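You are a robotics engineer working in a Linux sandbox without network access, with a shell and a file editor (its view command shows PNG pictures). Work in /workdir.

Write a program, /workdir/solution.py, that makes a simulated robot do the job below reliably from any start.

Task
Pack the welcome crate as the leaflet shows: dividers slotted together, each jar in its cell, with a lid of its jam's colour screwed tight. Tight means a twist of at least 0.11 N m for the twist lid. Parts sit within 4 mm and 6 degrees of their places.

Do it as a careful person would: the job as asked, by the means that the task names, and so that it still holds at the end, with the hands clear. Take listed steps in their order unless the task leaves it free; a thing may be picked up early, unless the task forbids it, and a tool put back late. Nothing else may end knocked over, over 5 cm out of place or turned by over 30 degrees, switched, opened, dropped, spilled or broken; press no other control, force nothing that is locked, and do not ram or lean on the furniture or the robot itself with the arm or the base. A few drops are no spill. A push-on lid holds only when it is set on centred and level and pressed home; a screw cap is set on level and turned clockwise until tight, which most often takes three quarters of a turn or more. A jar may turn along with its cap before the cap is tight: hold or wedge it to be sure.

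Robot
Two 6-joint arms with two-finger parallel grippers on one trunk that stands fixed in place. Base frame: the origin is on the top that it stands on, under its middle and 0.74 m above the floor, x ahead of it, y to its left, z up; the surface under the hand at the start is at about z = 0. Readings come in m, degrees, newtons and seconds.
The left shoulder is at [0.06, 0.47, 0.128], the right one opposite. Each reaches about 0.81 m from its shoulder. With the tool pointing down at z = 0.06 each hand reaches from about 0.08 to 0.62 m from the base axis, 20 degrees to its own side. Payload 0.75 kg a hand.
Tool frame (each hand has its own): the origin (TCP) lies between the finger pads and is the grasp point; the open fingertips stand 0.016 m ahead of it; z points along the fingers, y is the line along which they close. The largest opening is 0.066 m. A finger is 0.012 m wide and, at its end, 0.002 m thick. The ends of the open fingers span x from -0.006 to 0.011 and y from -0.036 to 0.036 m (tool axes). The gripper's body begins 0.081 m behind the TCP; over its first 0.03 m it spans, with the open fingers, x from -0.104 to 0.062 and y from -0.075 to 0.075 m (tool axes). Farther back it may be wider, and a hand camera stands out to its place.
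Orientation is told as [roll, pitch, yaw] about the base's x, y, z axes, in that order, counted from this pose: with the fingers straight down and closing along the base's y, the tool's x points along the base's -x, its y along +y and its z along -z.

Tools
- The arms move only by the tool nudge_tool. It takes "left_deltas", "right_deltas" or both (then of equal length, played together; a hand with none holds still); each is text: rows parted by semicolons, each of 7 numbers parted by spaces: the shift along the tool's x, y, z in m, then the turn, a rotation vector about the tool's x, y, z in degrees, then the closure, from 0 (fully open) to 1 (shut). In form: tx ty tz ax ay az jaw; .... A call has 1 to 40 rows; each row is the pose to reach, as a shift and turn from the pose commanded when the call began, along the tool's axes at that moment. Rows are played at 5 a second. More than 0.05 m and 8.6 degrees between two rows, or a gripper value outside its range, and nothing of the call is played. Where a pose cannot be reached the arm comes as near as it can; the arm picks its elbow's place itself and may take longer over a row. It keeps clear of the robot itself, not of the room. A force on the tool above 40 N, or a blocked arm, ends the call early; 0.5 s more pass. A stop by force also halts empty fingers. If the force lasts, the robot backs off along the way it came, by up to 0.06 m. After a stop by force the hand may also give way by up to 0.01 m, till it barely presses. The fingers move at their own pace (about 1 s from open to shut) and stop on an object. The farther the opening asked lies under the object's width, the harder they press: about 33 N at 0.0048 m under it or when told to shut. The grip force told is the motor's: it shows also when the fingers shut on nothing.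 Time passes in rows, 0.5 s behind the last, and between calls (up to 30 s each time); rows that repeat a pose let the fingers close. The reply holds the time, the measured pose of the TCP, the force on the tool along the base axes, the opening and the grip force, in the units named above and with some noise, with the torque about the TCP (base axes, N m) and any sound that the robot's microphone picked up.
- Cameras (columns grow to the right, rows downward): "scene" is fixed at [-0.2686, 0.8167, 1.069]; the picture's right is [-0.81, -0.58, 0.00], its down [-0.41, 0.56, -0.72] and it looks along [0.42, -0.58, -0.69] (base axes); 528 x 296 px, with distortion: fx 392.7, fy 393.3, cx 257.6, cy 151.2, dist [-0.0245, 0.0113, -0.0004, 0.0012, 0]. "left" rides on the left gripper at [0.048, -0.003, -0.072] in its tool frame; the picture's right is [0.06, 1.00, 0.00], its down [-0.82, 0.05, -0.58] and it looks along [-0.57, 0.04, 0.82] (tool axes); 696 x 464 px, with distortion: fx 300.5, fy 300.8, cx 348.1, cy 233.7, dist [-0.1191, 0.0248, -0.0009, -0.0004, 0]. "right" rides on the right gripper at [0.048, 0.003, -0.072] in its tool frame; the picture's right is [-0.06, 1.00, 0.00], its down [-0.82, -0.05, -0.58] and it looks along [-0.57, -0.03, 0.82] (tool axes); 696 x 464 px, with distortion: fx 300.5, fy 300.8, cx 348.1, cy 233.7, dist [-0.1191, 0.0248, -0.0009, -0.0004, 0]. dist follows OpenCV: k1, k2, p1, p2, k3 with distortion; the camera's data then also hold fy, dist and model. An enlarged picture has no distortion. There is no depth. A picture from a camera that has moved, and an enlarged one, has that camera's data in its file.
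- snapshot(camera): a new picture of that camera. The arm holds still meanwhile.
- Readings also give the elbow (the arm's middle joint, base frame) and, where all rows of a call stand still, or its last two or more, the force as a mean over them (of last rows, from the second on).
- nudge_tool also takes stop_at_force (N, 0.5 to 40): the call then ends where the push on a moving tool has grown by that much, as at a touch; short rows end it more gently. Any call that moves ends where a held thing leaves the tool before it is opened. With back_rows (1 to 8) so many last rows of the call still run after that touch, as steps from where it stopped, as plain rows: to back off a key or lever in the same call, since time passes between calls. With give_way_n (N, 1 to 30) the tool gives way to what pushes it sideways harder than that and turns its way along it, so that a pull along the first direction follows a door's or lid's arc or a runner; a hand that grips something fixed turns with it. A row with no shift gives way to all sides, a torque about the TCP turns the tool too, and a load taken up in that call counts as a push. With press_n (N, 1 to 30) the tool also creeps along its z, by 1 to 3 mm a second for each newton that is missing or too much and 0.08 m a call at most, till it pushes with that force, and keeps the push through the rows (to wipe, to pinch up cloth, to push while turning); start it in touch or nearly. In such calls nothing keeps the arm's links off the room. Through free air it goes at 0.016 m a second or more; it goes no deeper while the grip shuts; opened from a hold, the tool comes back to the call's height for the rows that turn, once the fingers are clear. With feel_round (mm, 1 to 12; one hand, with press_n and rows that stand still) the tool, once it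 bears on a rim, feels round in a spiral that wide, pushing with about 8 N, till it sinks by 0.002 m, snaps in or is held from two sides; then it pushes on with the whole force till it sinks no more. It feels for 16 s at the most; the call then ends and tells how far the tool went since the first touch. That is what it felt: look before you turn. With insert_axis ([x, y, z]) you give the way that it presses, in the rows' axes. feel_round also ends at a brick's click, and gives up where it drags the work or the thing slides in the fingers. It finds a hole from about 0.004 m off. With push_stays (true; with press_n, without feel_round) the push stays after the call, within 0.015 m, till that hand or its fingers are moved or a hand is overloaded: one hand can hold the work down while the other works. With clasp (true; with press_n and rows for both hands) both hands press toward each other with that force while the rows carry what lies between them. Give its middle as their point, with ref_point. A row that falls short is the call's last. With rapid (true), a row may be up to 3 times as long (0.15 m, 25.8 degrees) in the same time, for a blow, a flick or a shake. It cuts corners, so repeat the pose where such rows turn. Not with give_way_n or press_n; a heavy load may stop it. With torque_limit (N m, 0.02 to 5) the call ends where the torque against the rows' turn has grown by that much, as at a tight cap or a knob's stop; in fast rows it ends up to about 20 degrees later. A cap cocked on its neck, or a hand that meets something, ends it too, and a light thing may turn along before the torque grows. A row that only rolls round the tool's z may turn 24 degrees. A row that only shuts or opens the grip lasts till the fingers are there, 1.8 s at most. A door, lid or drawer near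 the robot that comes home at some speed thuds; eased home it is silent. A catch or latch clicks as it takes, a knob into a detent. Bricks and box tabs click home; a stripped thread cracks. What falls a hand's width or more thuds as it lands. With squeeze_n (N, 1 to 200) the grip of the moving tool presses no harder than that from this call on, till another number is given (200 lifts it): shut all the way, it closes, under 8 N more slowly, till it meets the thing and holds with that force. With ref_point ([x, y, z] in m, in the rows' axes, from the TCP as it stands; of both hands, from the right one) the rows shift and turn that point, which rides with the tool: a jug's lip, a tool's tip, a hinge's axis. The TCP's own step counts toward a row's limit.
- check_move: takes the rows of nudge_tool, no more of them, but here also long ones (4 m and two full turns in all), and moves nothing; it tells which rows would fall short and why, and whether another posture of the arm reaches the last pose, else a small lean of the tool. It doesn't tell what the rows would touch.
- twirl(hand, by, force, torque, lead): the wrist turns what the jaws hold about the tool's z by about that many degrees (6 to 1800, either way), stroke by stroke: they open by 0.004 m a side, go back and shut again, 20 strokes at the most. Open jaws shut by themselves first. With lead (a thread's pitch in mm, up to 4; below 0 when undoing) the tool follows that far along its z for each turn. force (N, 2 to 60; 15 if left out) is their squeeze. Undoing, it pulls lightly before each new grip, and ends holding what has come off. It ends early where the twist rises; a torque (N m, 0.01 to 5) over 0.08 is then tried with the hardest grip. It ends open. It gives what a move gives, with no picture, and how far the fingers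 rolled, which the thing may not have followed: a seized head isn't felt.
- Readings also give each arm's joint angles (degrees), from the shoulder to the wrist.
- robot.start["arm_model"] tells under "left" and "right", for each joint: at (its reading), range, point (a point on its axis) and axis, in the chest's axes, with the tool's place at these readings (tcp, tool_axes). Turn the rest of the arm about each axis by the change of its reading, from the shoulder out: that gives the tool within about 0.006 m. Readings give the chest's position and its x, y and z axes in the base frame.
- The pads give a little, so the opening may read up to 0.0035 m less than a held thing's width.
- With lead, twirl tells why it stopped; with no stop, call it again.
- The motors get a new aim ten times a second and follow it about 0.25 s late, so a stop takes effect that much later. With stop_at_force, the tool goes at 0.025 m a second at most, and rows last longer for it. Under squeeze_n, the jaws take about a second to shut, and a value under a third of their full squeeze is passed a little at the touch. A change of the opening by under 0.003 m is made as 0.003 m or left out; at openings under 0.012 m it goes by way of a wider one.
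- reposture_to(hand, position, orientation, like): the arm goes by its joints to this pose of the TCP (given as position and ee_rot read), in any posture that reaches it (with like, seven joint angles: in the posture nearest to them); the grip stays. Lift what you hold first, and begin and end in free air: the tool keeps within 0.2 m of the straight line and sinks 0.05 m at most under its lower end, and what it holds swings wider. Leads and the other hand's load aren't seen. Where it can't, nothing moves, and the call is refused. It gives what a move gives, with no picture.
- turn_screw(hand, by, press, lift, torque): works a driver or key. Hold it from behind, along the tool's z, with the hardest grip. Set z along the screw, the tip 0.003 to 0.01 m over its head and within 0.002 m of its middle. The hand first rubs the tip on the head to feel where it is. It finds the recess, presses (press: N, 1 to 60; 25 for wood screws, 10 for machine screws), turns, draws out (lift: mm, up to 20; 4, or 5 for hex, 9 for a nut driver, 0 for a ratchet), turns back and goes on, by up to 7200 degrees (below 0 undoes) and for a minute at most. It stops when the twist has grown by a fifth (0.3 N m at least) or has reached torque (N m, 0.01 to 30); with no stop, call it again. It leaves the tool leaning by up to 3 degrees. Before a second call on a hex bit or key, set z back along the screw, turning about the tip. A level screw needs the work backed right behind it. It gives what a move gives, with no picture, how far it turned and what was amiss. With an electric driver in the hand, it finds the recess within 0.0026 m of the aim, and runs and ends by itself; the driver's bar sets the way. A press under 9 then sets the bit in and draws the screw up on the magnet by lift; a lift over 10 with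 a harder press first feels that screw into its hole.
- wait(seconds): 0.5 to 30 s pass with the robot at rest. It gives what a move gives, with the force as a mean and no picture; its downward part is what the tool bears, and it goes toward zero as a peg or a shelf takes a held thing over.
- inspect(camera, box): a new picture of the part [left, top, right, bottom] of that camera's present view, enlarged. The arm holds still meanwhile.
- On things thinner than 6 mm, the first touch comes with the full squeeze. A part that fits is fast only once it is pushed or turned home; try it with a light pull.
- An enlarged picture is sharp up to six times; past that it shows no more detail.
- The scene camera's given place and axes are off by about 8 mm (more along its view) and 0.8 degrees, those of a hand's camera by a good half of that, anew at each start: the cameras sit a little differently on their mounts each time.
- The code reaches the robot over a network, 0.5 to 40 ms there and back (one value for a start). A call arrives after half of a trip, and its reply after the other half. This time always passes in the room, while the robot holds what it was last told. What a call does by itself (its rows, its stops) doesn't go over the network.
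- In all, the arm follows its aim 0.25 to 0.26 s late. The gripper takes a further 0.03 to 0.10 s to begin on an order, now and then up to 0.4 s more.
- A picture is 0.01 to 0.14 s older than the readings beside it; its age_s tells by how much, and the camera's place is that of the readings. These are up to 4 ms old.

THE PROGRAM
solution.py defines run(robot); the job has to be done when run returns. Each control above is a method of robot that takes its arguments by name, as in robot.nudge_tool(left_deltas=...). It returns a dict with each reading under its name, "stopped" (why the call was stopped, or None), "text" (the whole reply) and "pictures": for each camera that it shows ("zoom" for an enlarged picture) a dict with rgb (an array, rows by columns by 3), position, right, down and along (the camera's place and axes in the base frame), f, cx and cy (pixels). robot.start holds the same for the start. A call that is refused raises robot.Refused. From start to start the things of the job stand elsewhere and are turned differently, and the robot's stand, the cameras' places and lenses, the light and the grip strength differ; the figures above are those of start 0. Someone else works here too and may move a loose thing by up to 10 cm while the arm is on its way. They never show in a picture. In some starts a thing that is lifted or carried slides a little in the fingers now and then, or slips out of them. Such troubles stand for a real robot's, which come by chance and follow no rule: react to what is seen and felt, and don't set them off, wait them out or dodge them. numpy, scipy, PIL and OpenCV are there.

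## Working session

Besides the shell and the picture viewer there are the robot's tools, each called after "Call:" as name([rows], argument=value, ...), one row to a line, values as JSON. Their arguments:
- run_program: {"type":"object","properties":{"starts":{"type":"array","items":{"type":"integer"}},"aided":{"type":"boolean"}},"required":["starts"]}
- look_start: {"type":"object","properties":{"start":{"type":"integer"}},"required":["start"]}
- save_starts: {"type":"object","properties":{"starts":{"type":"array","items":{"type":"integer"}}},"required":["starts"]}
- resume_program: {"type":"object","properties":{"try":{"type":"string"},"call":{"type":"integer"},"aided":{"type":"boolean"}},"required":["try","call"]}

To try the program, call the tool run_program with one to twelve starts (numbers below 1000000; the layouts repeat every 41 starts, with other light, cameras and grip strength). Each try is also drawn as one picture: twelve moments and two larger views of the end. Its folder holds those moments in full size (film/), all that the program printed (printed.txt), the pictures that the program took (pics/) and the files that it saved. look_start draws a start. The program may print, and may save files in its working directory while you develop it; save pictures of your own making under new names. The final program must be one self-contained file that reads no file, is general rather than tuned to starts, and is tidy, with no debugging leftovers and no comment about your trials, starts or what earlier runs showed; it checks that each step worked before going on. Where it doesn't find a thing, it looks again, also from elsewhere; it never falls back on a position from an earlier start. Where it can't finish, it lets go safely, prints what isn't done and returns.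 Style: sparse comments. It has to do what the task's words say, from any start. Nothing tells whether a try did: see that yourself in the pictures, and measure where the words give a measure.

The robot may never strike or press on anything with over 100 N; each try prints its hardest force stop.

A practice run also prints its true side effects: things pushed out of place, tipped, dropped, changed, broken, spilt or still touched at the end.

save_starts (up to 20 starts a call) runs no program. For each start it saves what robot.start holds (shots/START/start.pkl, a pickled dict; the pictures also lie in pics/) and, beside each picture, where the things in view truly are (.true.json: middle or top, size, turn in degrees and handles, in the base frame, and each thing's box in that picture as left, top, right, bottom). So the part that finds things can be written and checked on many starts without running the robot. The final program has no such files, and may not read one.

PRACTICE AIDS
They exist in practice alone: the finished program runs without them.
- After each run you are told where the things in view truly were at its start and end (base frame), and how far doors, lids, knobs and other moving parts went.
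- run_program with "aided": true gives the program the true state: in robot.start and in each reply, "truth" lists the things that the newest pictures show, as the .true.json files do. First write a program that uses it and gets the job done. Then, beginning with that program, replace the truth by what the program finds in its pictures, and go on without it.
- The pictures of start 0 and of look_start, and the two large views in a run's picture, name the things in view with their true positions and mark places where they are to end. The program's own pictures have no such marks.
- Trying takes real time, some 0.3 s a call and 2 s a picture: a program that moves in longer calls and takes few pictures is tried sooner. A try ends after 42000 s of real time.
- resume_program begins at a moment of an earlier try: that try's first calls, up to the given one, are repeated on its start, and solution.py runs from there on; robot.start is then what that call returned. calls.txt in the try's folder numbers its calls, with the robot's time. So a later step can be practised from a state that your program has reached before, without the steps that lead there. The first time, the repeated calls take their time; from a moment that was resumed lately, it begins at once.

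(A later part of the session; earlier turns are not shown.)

View /workdir/view/m.png

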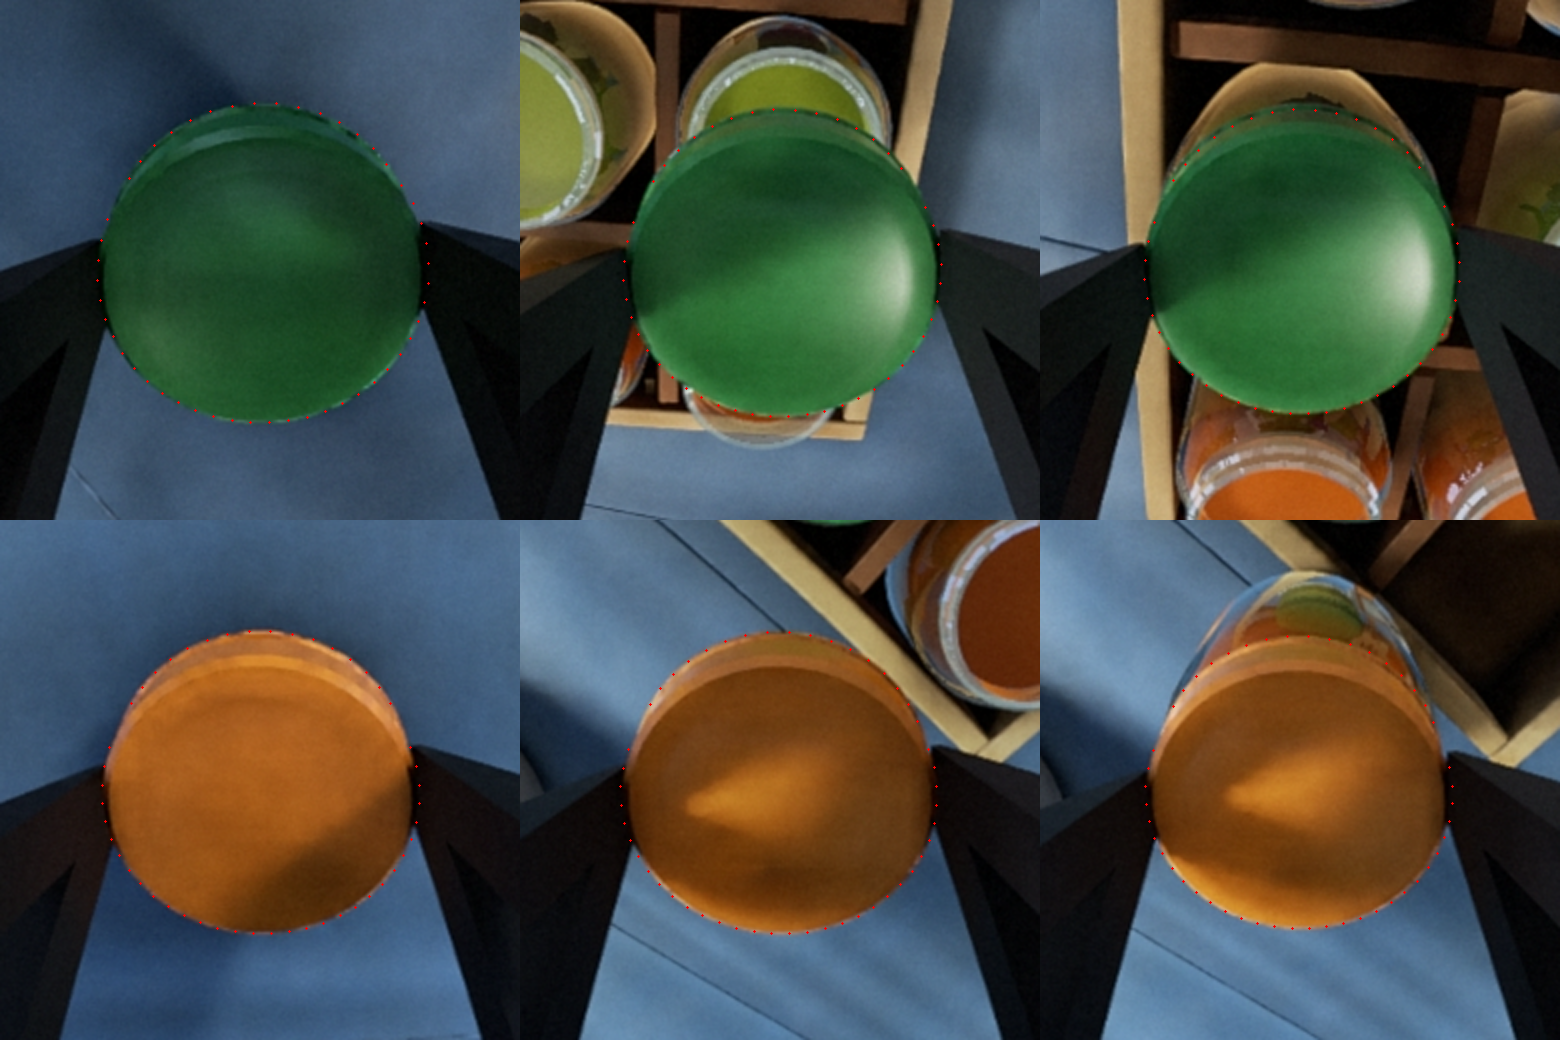

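```bash
cd /workdir && for s in 4 38 18; do for n in $(grep -n "did not go home" runs/026_start$s/notes.txt | cut -d: -f1); do echo "--- $s"; sed -n "$((n-13)),$((n))p" runs/026_start$s/notes.txt | grep -v "^.*=====" | sed 's/doubt \[[^]]*\]//' | cut -c1-150; done; done
```

```text
--- 4
[245] grab divider right 0 [-0.26 -0.51 -0.11] width 5.1
[248] in hand divider 0.86 0.45 [ 0.17  0.08 -0.17] [-0.69  1.49 -0.35]  w 5.1 TRUE [ 2.   2.3 -0.2] tilt 0
[252] in hand divider 0.49 0.50 [-0.48  0.08  0.92] [0.21 0.49 0.32]  w 5.1 TRUE [ 1.  -1.2  0.6] tilt 0
[252] measure crate 1.00 0.29 [0.27 0.01 0.17] 0.10249662244828117 
[255] measure crate 1.00 0.62 [-0.44 -0.28  0.21] 0.041401175249839356 
[259]   lower [-0.34  0.07 -0.56] Fz 5.3
[260]   lower [-0.42  1.35  0.27] Fz 0.2
[261]   lower [-0.72  0.08  0.07] Fz -2.6
[262]   lower [-0.13 -0.07 -1.41] Fz -2.6
[263]   lower [ 0.17  0.01 -0.42] Fz 5.5
[264]   lower [-0.03 -0.01 -0.13] Fz 5.8
[265]   lower [0.05 0.49 6.47] Fz 19.1
[266]   lower [0.05 0.49 6.07] Fz 16.5
[267] TROUBLE short divider the divider did not go home
--- 38
[171] grab divider right 0 [0.1  0.04 0.9 ] width 5.4
[175] in hand divider 0.98 0.48 [-0.88 -0.01  0.14] [0.09 1.49 0.16]  w 5.4 TRUE [-1.6 -3.9  0.5] tilt 0
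[178] in hand divider 0.90 0.47 [ 1.29 -0.06 -0.48] [ 0.18 -1.05  0.06]  w 5.4 TRUE [-4.7  0.9  0.3] tilt 0
[178] measure crate 1.00 0.29 [0.03 0.13 0.3 ] 0.029758575873666454 
[182] measure crate 1.00 0.62 [ 0.19 -0.16  0.22] -0.09868976296478253 
[191]   lower [-0.47 -0.98 -3.78] Fz 5.8
[192]   lower [-1.53 -0.48 -0.4 ] Fz -6.5
[193]   lower [-0.14 -0.16 -1.52] Fz 1.6
[194]   lower [-0.79 -0.07 -0.36] Fz 1.4
[195]   lower [-0.42  0.51  0.03] Fz 5.7
[196]   lower [0.06 0.7  1.74] Fz 6.1
[197]   lower [0.05 0.99 6.13] Fz 13.9
[198]   lower [0.04 1.08 5.81] Fz 16.4
[199] TROUBLE short divider the divider did not go home
--- 38
[253]   lower [ 0.3  -0.76 -3.03] Fz 6.1
[259] grab divider right 0 [-0.4  -0.64 -2.14] width 5.4
[263] in hand divider 1.00 0.78 [-0.65 -0.26  0.21] [0.21 0.22 0.16]  w 5.4 TRUE [-0.4 -3.5 -0.4] tilt 0
[266] in hand divider 0.67 0.74 [-1.44 -0.35 -0.1 ] [0.05 1.42 0.27]  w 5.4 TRUE [ 3.3 -1.1  0. ] tilt 0
[266] measure crate 1.00 0.60 [-0.32 -0.44  0.42] -0.01515655134931229 
[270]   lower [-0.14 -0.02 -2.03] Fz 1.8
[271]   lower [ 1.01 -0.46 -1.72] Fz -7.8
[272]   lower [-0.71  0.99  0.44] Fz 1.9
[273]   lower [ 0.26  0.51 -0.21] Fz 5.5
[274]   lower [ 0.23  0.3  -1.49] Fz 6.3
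[275]   lower [ 0.4   0.2  -0.98] Fz 10.4
[276]   lower [0.18 0.81 4.9 ] Fz 16.9
[277]   lower [0.18 0.91 4.8 ] Fz 13.2
[278] TROUBLE short divider the divider did not go home
--- 18
[82]   lower [-0.93 -0.49 -2.42] Fz 4.0
[85] grab divider right 0 [0.24 0.09 0.31] width 5.1
[88] in hand divider 0.95 0.58 [-2.82 -0.26 -0.44] [0.22 1.05 0.25]  w 5.1 TRUE [-0.8 -3.4 -0. ] tilt 0
[91] in hand divider 0.53 0.54 [-1.45 -0.22 -0.48] [ 0.26 -1.45  0.44]  w 5.1 TRUE [-5.1 -1.2  0.3] tilt 0
[91] measure crate 1.00 0.29 [-0.04  0.33  0.19] -0.024853171176645227 
[94] measure crate 0.99 0.63 [-0.34 -0.28  0.1 ] 0.06315853924896551 
[103]   lower [ 1.16  1.06 -2.3 ] Fz 5.0
[104]   lower [ 2.08  0.65 -0.42] Fz -0.9
[105]   lower [0.66 0.65 0.3 ] Fz -1.4
[106]   lower [ 0.89  1.43 -0.81] Fz -1.7
[107]   lower [1.32 1.46 1.78] Fz 9.0
[108]   lower [1.05 1.38 5.66] Fz 17.3
[109]   lower [1.05 1.38 5.66] Fz 18.8
[110] TROUBLE long divider the divider did not go home
--- 18
[173] grab divider right 0 [ 0.47 -0.09 -0.72] width 5.1
[176] in hand divider 0.98 0.49 [-1.63 -0.47  0.02] [ 0.31  1.21 -0.03]  w 5.1 TRUE [-1.9 -3.3  0.7] tilt 1
[180] in hand divider 0.57 0.50 [-1.05 -1.29  0.44] [ 1.37 -0.63 -0.24]  w 5.1 TRUE [-0.5 -4.3 -0.1] tilt 1
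[180] measure crate 1.00 0.30 [-0.01  0.01 -0.09] -0.04119943840316929 
[183] measure crate 1.00 0.63 [-0.13  0.29  0.07] 0.04504718034531556 
[187]   lower [-0.37 -2.89 -2.54] Fz 4.4
[188]   lower [ 1.97 -2.36 -0.68] Fz -2.9
[189]   lower [ 3.27 -2.18 -1.91] Fz -2.4
[190]   lower [ 3.39 -2.1  -2.23] Fz -3.1
[191]   lower [ 2.1  -2.53 -4.58] Fz 4.2
[192]   lower [ 1.81 -1.82 -0.09] Fz 9.0
[193]   lower [ 1.85 -0.72  6.79] Fz 18.1
[194]   lower [ 1.45 -0.42  4.39] Fz 4.6
[195] TROUBLE short divider the divider did not go home
```

```bash
cd /workdir && wc -l src/* && cat dev/build.py && cat src/70_handling.py
```

```text
   112 src/00_head.py
   303 src/10_arm.py
   127 src/20_view.py
   229 src/30_shapes.py
   169 src/40_finding.py
   124 src/50_world.py
   126 src/55_room.py
   254 src/60_worker.py
   248 src/65_plan.py
   388 src/70_handling.py
   162 src/80_packer.py
  2242 total
import sys,glob,base64
def text(): return ''.join(open(f).read() for f in sorted(glob.glob('/workdir/src/*.py')))
if __name__=='__main__':
    t=text()
    if len(sys.argv)==1: t=''.join(l for l in t.splitlines(True) if not l.rstrip().endswith('#D'))
    open('/workdir/solution.py','w').write(t+''.join('\n\n'+(open('/workdir/dev/'+f).read() if f.endswith('.py') else '_CK=%r\n'%base64.b64encode(open(f,'rb').read())) for f in sys.argv[1:]))


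# ---------------------------------------------------------------- taking and setting down

GRIP_WIDTH = {"jar": (38, 46), "tipped jar": (47, 55), "lid": (44, 51), "divider": (2, 8), "crate": (4, 10)}
RELEASE = {"jar": 0.054, "tipped jar": OPEN, "lid": 0.055, "divider": 0.022, "crate": 0.03}
IN_HAND = {"tipped jar": (3, 1, 2, 1.5, 2, 1), "jar": (3, 1, 2, 1.5, 2, 1), "lid": (3, 1, 1, 1, 3, 1), "divider": (2, 1, .7, .5, 1, 1)}
LAG, SLIDE = 3.5 * MM, 12 * MM
SEEKING = np.array([(0, 0, 0), (0, 1, 0), (0, -1, 0), (1, 0, 0), (-1, 0, 0)]) * MM
SEATED_LID = FLOOR + JAR_HEIGHT - 6 * MM
TIGHT_TOP = FLOOR + JAR_HEIGHT + 3.5 * MM
SNUG, TIGHT = 0.06, ((3, 0.18), (6, 0.145), (9, 0.115))


class Handler(Planner):
    """The single moves of the job, each aimed by a fresh look."""

    def __init__(self, robot):
        super().__init__(robot)
        self.free_twist = {}

    def lower(self, arm, poses):
        """Go down through the poses one by one; False where something holds the hand back."""
        for T in poses:
            for _ in range(2):
                if not arm.follow([T]):
                    return False
                note("  lower", difference(arm.hand, T)[:3] * 1e3, "Fz", arm.value("force")[2])  #D
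                if arm.hand[2, 3] - T[2, 3] < LAG:
                    break
            else:
                return False
        return True

    def touch_down(self, arm):
        """Sink until what the hand holds bears on something."""
        for _ in range(3):
            before = arm.hand
            if not arm.press([before] * 2, 4) or before[2, 3] - arm.hand[2, 3] < 0.7 * MM:
                break

    def withdraw(self, arm, height):
        arm.follow(arm.rising(arm.hand, height))

    def locate(self, arm, thing):
        """Look from where the hand is, and from above if that tells too little."""
        before, back = thing.pose, arm.hand
        view = self.picture(arm)
        if arm.held_width:
            self.check_hold(view)
        found = self.measure(view, thing)
        if found is None or thing.sightings[-1].doubt[:2].max() > 1.2 * MM:
            if not thing.shape.period:
                thing.missed += 1
                if thing.missed > 2 or shows_gone(view, thing):
                    self.lose(thing)
                raise Trouble(f"the {thing.colour} {thing.kind} does not show where it was")
            found = self.overview(arm, thing)[1]
            if apart(found, before) < 0.012:
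                self.travel(arm, back)
        if norm(difference(found, before) * [1, 1, 0, 0, 0, 0.1]) > 0.012:
            raise Trouble(f"the {thing.kind} has been moved")
        return found

    def grab(self, thing, grasp, kind, seat=np.eye(4)):
        """Close the fingers on a thing, or on its part at seat; the pose of what they hold."""
        arm, local = grasp.arm, seat @ grasp.local
        self.tried.append(thing.pose @ local)
        self.make_way_for(arm)
        arm.jaw = 1 - grasp.opening / OPEN
        self.travel(arm, arm.within_reach(backed(thing.pose @ local, 0.08)))
        arm.follow(line(arm.hand, backed(self.locate(arm, thing) @ local, 0.035)))
        T = self.locate(arm, thing)
        if self.lower(arm, [backed(T @ local, depth) for depth in (0.024, 0.012, 0)]):
            error = arm.settle(T @ local, tries=4)
            arm.grip(0)
            note("grab", kind, arm.name, grasp.lean, error * 1e3, "width %.1f" % (arm.width * 1e3))  #D
            if GRIP_WIDTH[kind][0] < arm.width / MM < GRIP_WIDTH[kind][1]:
                return T @ seat
            arm.grip(grasp.opening)
        arm.follow(line(arm.hand, backed(arm.hand, 0.04)))
        raise Trouble(f"the fingers missed the {kind}")

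    def lift(self, grasp, shape, T, height):
        arm = grasp.arm
        held = inverse(arm.hand) @ T
        held[1, 3] -= apply(held, grasp.point * [0, 0, 1])[1]
        grasp.shape, self.hold = shape, grasp
        arm.held_width, arm.load = arm.width, 1.8 * ("jar" in shape.kind)
        self.holding(held)
        arm.follow([arm.within_reach(P) for P in line(arm.hand, raised(arm.hand, height), 0.01)])
        self.check_hold(self.picture(arm))

    def holding(self, held):
        self.hold.local = inverse(held)
        self.hold.arm.carried = apply(held, bulk(self.hold.shape))

    def check_hold(self, view):
        """Follow the held thing if it has shifted in the fingers."""
        shape, held = self.hold.shape, inverse(self.hold.local)
        spread = np.multiply(IN_HAND[shape.kind], [MM] * 3 + [DEG] * 3)
        sighting = Sighting(view.moved_to(np.eye(4)), shape, held, spread, 3 * MM)
        d = difference(sighting.pose, held); note("in hand", shape.kind, "%.2f %.2f" % (sighting.agrees, sighting.seen), d[:3] * 1e3, d[3:] / DEG, "doubt", sighting.doubt * ([1e3] * 3 + [57] * 3), "w %.1f" % (view.opening * 1e3), true_hold(self, view))  #D
        if sighting.agrees > 0.8 and shape.kind == "lid":
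            self.holding(sighting.pose)

    def find_dropped_divider(self):
        """Look whether it has fallen back into its slot."""
        rack, slot = self.only("rack"), 1 - len(self.contents.dividers)
        single = Rack({slot: DIVIDER_PLACES[len(self.contents.dividers)][0]})
        for arm in sorted(self.arms, key=lambda arm: norm(arm.shoulder - rack.place)):
            for T in self.overview_poses(arm, rack)[:2]:
                arm.jaw = 0.0
                self.travel(arm, T)
                sighting = Sighting(self.picture(arm), single, rack.pose, NEARBY, 8 * MM)
                note("dropped", sighting.agrees, sighting.seen, rack.miss(sighting.pose) * [1e3, 1e3, 1e3, 57, 57, 57])  #D
                if sighting.agrees > 0.6 and apart(sighting.pose, rack.pose) < 0.015:
                    return self.stock.holds.update(single.holds)
        raise Trouble("a divider has been dropped")

    def take_divider(self, place):
        if len(self.stock.holds) + len(self.contents.dividers) < len(DIVIDER_PLACES):
            self.find_dropped_divider()
        slot = max(self.stock.holds)
        shape, rack = Divider(self.stock.holds[slot]), self.only("rack")
        for grasp in self.divider_grasps(slot):
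            T = rack.pose @ in_slot(slot) @ grasp.local
            if (self.placements(grasp, shape, self.crate.pose @ place, [self.crate], 0.07)
                    and self.allowed(grasp.arm, [backed(T, 0.06), T])):
                T = self.grab(rack, grasp, "divider", in_slot(slot))
                del self.stock.holds[slot]
                self.world.move(rack, rack.pose)
                return self.lift(grasp, shape, T, 0.05)
        raise Trouble("no hand can bring the divider to the crate")

    def take(self, thing, grasp):
        T = self.grab(thing, grasp, thing.kind)
        self.world.retire(thing)
        self.room.vacate(thing.place)
        self.lift(grasp, thing.shape, T, 0.025)

    def take_tipped(self, thing):
        grasp = self.tipped_grasp(thing)
        self.take(thing, grasp)
        if grasp.lean:
            grasp.shape, grasp.local = Jar(thing.colour), inverse(TippedJar.upright) @ grasp.local

    def let_go(self, height=0.03):
        arm = self.hold.arm
        arm.empty()
        arm.grip(max(RELEASE[self.hold.shape.kind], arm.width + 7.5 * MM))
        self.hold = None
        self.withdraw(arm, height)

    def held_pose(self):
        return self.hold.arm.hand @ inverse(self.hold.local)

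    def set_aside(self, takers, crate_way=()):
        """Stand the held thing on a free spot of the table."""
        hold, arm = self.hold, self.hold.arm
        T = self.spare_place(hold, hold.shape, takers, crate_way=crate_way)[0]
        if T is None:
            raise Trouble(f"there is no room to put the {hold.shape.kind} down")
        self.room.forget(T[:3, 3], 0.04, 1)
        T = self.placement(hold, hold.shape, T, (), 0.025)
        self.travel(arm, raised(T @ hold.local, 0.025))
        self.check_hold(self.picture(arm))
        self.lower(arm, [raised(T @ hold.local, height) for height in (0.016, 0.008, 0.002)])
        self.touch_down(arm)
        if self.held_pose()[2, 3] > 8 * MM:
            raise Trouble("something is in the way on the table")
        self.world.things.append(Thing(hold.shape, self.held_pose()))
        self.let_go()

    def drag(self, grasp, goal):
        """Slide the crate over the table by one of its walls."""
        arm, crate = grasp.arm, self.crate
        T = self.grab(crate, grasp, "crate")
        local = inverse(T) @ arm.hand
        if arm.follow([P @ local for P in line(T, goal, 0.008)]):
            arm.settle(goal @ local, 2 * MM, 2 * MM)
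        T = arm.hand @ inverse(local)
        self.room.vacate(crate.place, 0.11)
        self.world.move(crate, flat(*T[:2, 3], yaw_of(T)))
        arm.grip(RELEASE["crate"])
        self.withdraw(arm, 0.04)
        arm.jaw = 0.0
        self.overview(arm, crate)

    def hover(self, place, rise, height):
        """Bring the held thing over its place in the crate; that place, as seen from there."""
        hold, arm, crate = self.hold, self.hold.arm, self.crate
        local = inverse(crate.pose) @ self.placement(hold, hold.shape, crate.pose @ place, [crate], rise)
        self.tried.append(crate.pose @ local @ hold.local)
        self.travel(arm, arm.within_reach(raised(self.tried[-1], height)))
        return self.locate(arm, crate) @ local

    def seated(self):
        return self.held_pose()[2, 3] < FLOOR + SLIDE

    def confirm_seat(self, place):
        """Let go if the held thing has reached its place, and tell its pose in the crate."""
        hold, arm, crate = self.hold, self.hold.arm, self.crate
        if self.seated():
            self.touch_down(arm)
            view = self.picture(arm)
            self.check_hold(view)  #D
            self.world.move(crate, crate.pose)
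            found = self.measure(view, crate)
            seat = inverse(crate.pose if found is None else found) @ self.held_pose()
            note("seat", (seat - place)[:3, 3] * 1e3, "F", arm.value("force"))  #D
            if apart(seat, place) < 8 * MM:
                self.let_go(0.05)
                return place @ flat(0, 0, np.pi * (seat[:3, 0] @ place[:3, 0] < 0))
        hold.knocks += 1
        self.withdraw(arm, 0.08 - self.held_pose()[2, 3])
        raise Trouble(f"the {hold.shape.kind} did not go home")

    def level_divider(self, place):
        """Stand the held divider on a wall: that sets it level and tells how deep it hangs."""
        hold, arm = self.hold, self.hold.arm
        for side in (1, -1):
            rim = pose(np.r_[side * place[:2, 1] * (CRATE_HALF - WALL / 2), CRATE_HEIGHT], place[:3, :3])
            if self.placements(hold, hold.shape, self.crate.pose @ rim, [self.crate], 0.03):
                T = self.hover(rim, 0.03, 0.035) @ hold.local
                self.lower(arm, [raised(T, height * MM) for height in (22, 14, 7, 2)])
                self.touch_down(arm)
                excess = self.held_pose()[2, 3] - CRATE_HEIGHT
                note("levelled", excess * 1e3)  #D
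                if abs(excess) < SLIDE:
                    self.holding(inverse(arm.hand) @ raised(self.held_pose(), -excess))
                return self.withdraw(arm, 0.03)

    def insert_divider(self, place):
        """Dip one end in, bring it against the wall, level the divider and slide it down."""
        hold, arm = self.hold, self.hold.arm
        if hold.knocks:
            self.level_divider(place)
        aside = self.crate.pose[:3, :3] @ place[:3, :3] @ SEEKING[max(hold.knocks - 1, 0) % 3] * 2
        seat = shifted(self.hover(place, 0.07, 0.075), aside)

        def at(x, low, high, side):
            slope = ry(side * np.arcsin((high - low) * MM / hold.shape.length))
            return seat @ pose((side * x * MM, 0, (low + high) / 2 * MM - FLOOR), slope) @ hold.local

        dip = hold.shape.length / MM / 10
        side = max((1, -1), key=lambda side: arm.margin(at(-4, 56, 56 + dip, side)))
        first, *rest = [at(*step, side) for step in (
            (-4, 56, 56 + dip), (-4, 41, 41 + dip), (2, 41, 41 + dip), (2, 41, 41 + dip / 2), (2, 40, 40),
            (2, 32, 32), (2, 24, 24), (2, 16, 16), (2, 8, 8))]
        arm.follow(line(arm.hand, first))
        arm.settle(first)
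        self.lower(arm, rest)
        return self.confirm_seat(place)

    def insert_jar(self, cell):
        hold, arm = self.hold, self.hold.arm
        place = flat(*cell, 0, FLOOR)
        seat = self.hover(place, 0.05, 0.075) @ hold.local
        for offset in SEEKING * (2 + hold.knocks % 2 * 2):
            T = shifted(seat, self.crate.pose[:3, :3] @ offset)
            arm.follow(line(arm.hand, raised(T, 0.048)))
            arm.settle(raised(T, 0.048), upright=2 * MM)
            self.lower(arm, [raised(T, height * MM) for height in (40, 32, 22, 11, 2)])
            if self.seated():
                break
            self.withdraw(arm, FLOOR + 0.048 - self.held_pose()[2, 3])
        return self.confirm_seat(place)

    def aim_lid(self, cell, roll):
        """Look past the held lid at its jar; the pose in which the lid rests on the neck."""
        hold, arm = self.hold, self.hold.arm
        jar = self.crate.pose @ flat(*cell, 0, FLOOR)
        yaw = arm.heading(jar[:3, 3]) - roll - yaw_and_swing(hold.local[:3, :3])[0]
        points = np.r_[hand_points(arm.width), arm.carried]
        for extra in np.array([0, 70, 140]) * DEG:
            above = flat(*jar[:2, 3], yaw - extra, SEATED_LID + 0.05) @ hold.local
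            looks = [arm.within_reach(above @ pose((-0.018, side * 0.058, 0))) for side in (1, -1)]
            looks = [(min(arm.margin(T), self.gap([T], points) * 5), T) for T in looks]
            for _, T in sorted((look for look in looks if look[0] > DEG), key=lambda look: -look[0]):
                self.travel(arm, T)
                view = self.picture(arm)
                self.check_hold(view)
                sighting = in_cell(view, Jar(jam_of(cell)), jar)
                if sighting.agrees > 0.7 and sighting.doubt[:2].max() < 1.2 * MM:
                    seat = flat(*apply(sighting.pose, EZ * JAR_HEIGHT)[:2], yaw, SEATED_LID)
                    return shifted(seat, SEEKING[hold.knocks % len(SEEKING)] * 1.5)
            self.overview(arm, self.crate)
            if apart(jar, self.crate.pose @ flat(*cell)) > 4 * MM:
                break
        raise Trouble("the jar does not show where it was")

    def screw_on(self, cell):
        """Set the lid on its jar and run it down, short of tight; its place in the crate and the angle."""
        hold, arm = self.hold, self.hold.arm
        first, last = self.free_rolls(arm, apply(self.crate.pose, (*cell, 0.083)))
        first = max(first, min(-132 * DEG, last - 255 * DEG))
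        seat = self.aim_lid(cell, first)
        arm.follow(line(arm.hand, raised(seat @ hold.local, 0.013)))
        arm.settle(raised(seat @ hold.local, 0.013), upright=2 * MM)
        self.lower(arm, [raised(seat @ hold.local, height * MM) for height in (8, 4, 0)])
        self.touch_down(arm)
        if self.held_pose()[2, 3] > SEATED_LID + LAG:
            self.check_hold(self.picture(arm))
        if self.held_pose()[2, 3] > SEATED_LID + LAG:
            hold.knocks += 1
            undone = flat(0, 0, min(30 * DEG, arm.q[5] - JOINT_LOW[5]))
            arm.follow(line(arm.hand, self.held_pose() @ undone @ hold.local))
            self.withdraw(arm, 0.03)
            raise Trouble("the lid did not go onto the neck")
        arm.press([seat @ hold.local] * 2, 5)
        note("lid on", difference(self.held_pose(), seat)[:3] * 1e3, true_cell(self, cell))  #D
        twists = []
        for angles in np.array_split(np.arange(6 * DEG, min(last - first, 255 * DEG), 6 * DEG), 6):
            moved = arm.press([seat @ flat(0, 0, -angle, -angle / 130 / DEG * MM) @ hold.local for angle in angles], 5)
            twists.append(arm.twist())
            note("  run %.0f twist %.3f" % (angles[-1] / DEG, twists[-1]), arm.value("ft_torque")[2], difference(self.held_pose(), seat)[:3] * 1e3, "Fz", arm.value("force")[2], true_cell(self, cell))  #D
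            if not moved or twists[-1] > twists[0] + 0.07:
                break
        self.free_twist[arm] = min(np.median(twists), 0.08)
        self.let_go(0.022)
        return apply(inverse(self.crate.pose), seat[:3, 3]), angles[-1]

    def tighten(self, arm, centre, done):
        """Bear on the lid with the fingertips, so that the jar stays put, and twist it tight."""
        point = apply(self.crate.pose, centre) * [1, 1, 0] + EZ * (TIGHT_TOP + TIP)
        first, last = self.free_rolls(arm, point)
        first, force, twists = max(first, last - 200 * DEG), 12, []
        start = rolled_to(arm, point, first)
        for _ in range(6):
            arm.jaw = 1 - 0.037 / OPEN
            if apart(arm.hand, start) > 0.02 or arm.adrift:
                self.travel(arm, raised(start, 0.016))
            arm.follow(arm.arc(arm.hand, raised(start, 0.016)))
            arm.settle(raised(start, 0.009), upright=2 * MM)
            arm.follow([raised(start, 3 * MM), start])
            moved, roll = arm.press([start] * 2, force), first
            note("top", difference(arm.hand, start)[:3] * 1e3, "Fz", arm.value("force")[2], "w %.1f" % (arm.width * 1e3))  #D
            on_top = abs(arm.hand[2, 3] - point[2]) < 4.5 * MM
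            while moved and on_top and roll < last - 7 * DEG and not is_tight(twists):
                step = min((24 if done < 230 * DEG and not twists else 8) * DEG, last - roll)
                moved = arm.press([rolled_to(arm, point, roll + step * k / 2) for k in (1, 2, 2)], force)
                if moved:
                    roll, done = roll + step, done + step
                    twists.append(arm.twist() - self.free_twist[arm])
                    note("  tighten %.0f twist %.3f" % (done / DEG, twists[-1]), arm.value("ft_torque")[2], difference(arm.hand, start)[:3] * 1e3, "Fz", arm.value("force")[2], force, true_cell(self, apply(inverse(self.crate.pose), point)[:2]))  #D
                    if np.mean(twists[-2:]) < SNUG:
                        twists = []
                    if len(twists) > 2 and abs(arm.value("force")[2]) < 25:
                        force = min(force + 2, 16)
            self.withdraw(arm, 0.02)
            if is_tight(twists):
                return
            force = max(force - 3 * (not moved), 9)
        raise Trouble("the lid would not go tight")


def is_tight(twists):
    """Whether a turn has met a high twist; the more steps in a row met some, the less will do."""
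    return any(len(twists) >= steps and np.mean(twists[-steps // 3 - 2:]) > twist for steps, twist in TIGHT)


def jam_of(cell):
    return next(jam for jam in JAMS if cell in CELLS[jam])


def in_cell(view, jar, guess):
    sighting = Sighting(view, jar, guess, np.array([3 * MM, 3 * MM, 1 * MM, 0.3 * DEG, 0.3 * DEG, 1]), 4 * MM,
                        clear=view.clear)
    note("jar in cell", "%.2f %.2f" % (sighting.agrees, sighting.seen), difference(sighting.pose, guess)[:3] * 1e3, sighting.doubt[:3] * 1e3)  #D
    return sighting


def sits_at(view, shape, T):
    """Whether the picture shows this part packed, at T."""
    if shape.kind == "lid":
        rim = apply(T, ring(0.02, FLOOR + JAR_HEIGHT - T[2, 3])[0])
        shown = view.shows(rim)
        note("lid covers", view.likeness(shape.colour, view.pixels(rim))[shown].mean())  #D
        return shown.sum() > 16 and view.likeness(shape.colour, view.pixels(rim))[shown].mean() > 0.5
    if shape.kind == "jar":
        sighting = in_cell(view, shape, T)
        shown = sighting.agrees > 0.6 or shape.confirmed(view, sighting.pose)
    else:
        sighting = Sighting(view, DividerTop(shape.length), T, np.array([MM, MM, MM / 2, 0.2 * DEG, 0.2 * DEG, 3 * DEG]), 3 * MM)
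        note("divider top", sighting.agrees, difference(sighting.pose, T)[[0, 1, 5]] * [1e3, 1e3, 57])  #D
        shown = sighting.agrees > 0.45 and abs(difference(sighting.pose, T)[5]) < 6 * DEG
    return shown and apart(sighting.pose, T) < 4.5 * MM
```

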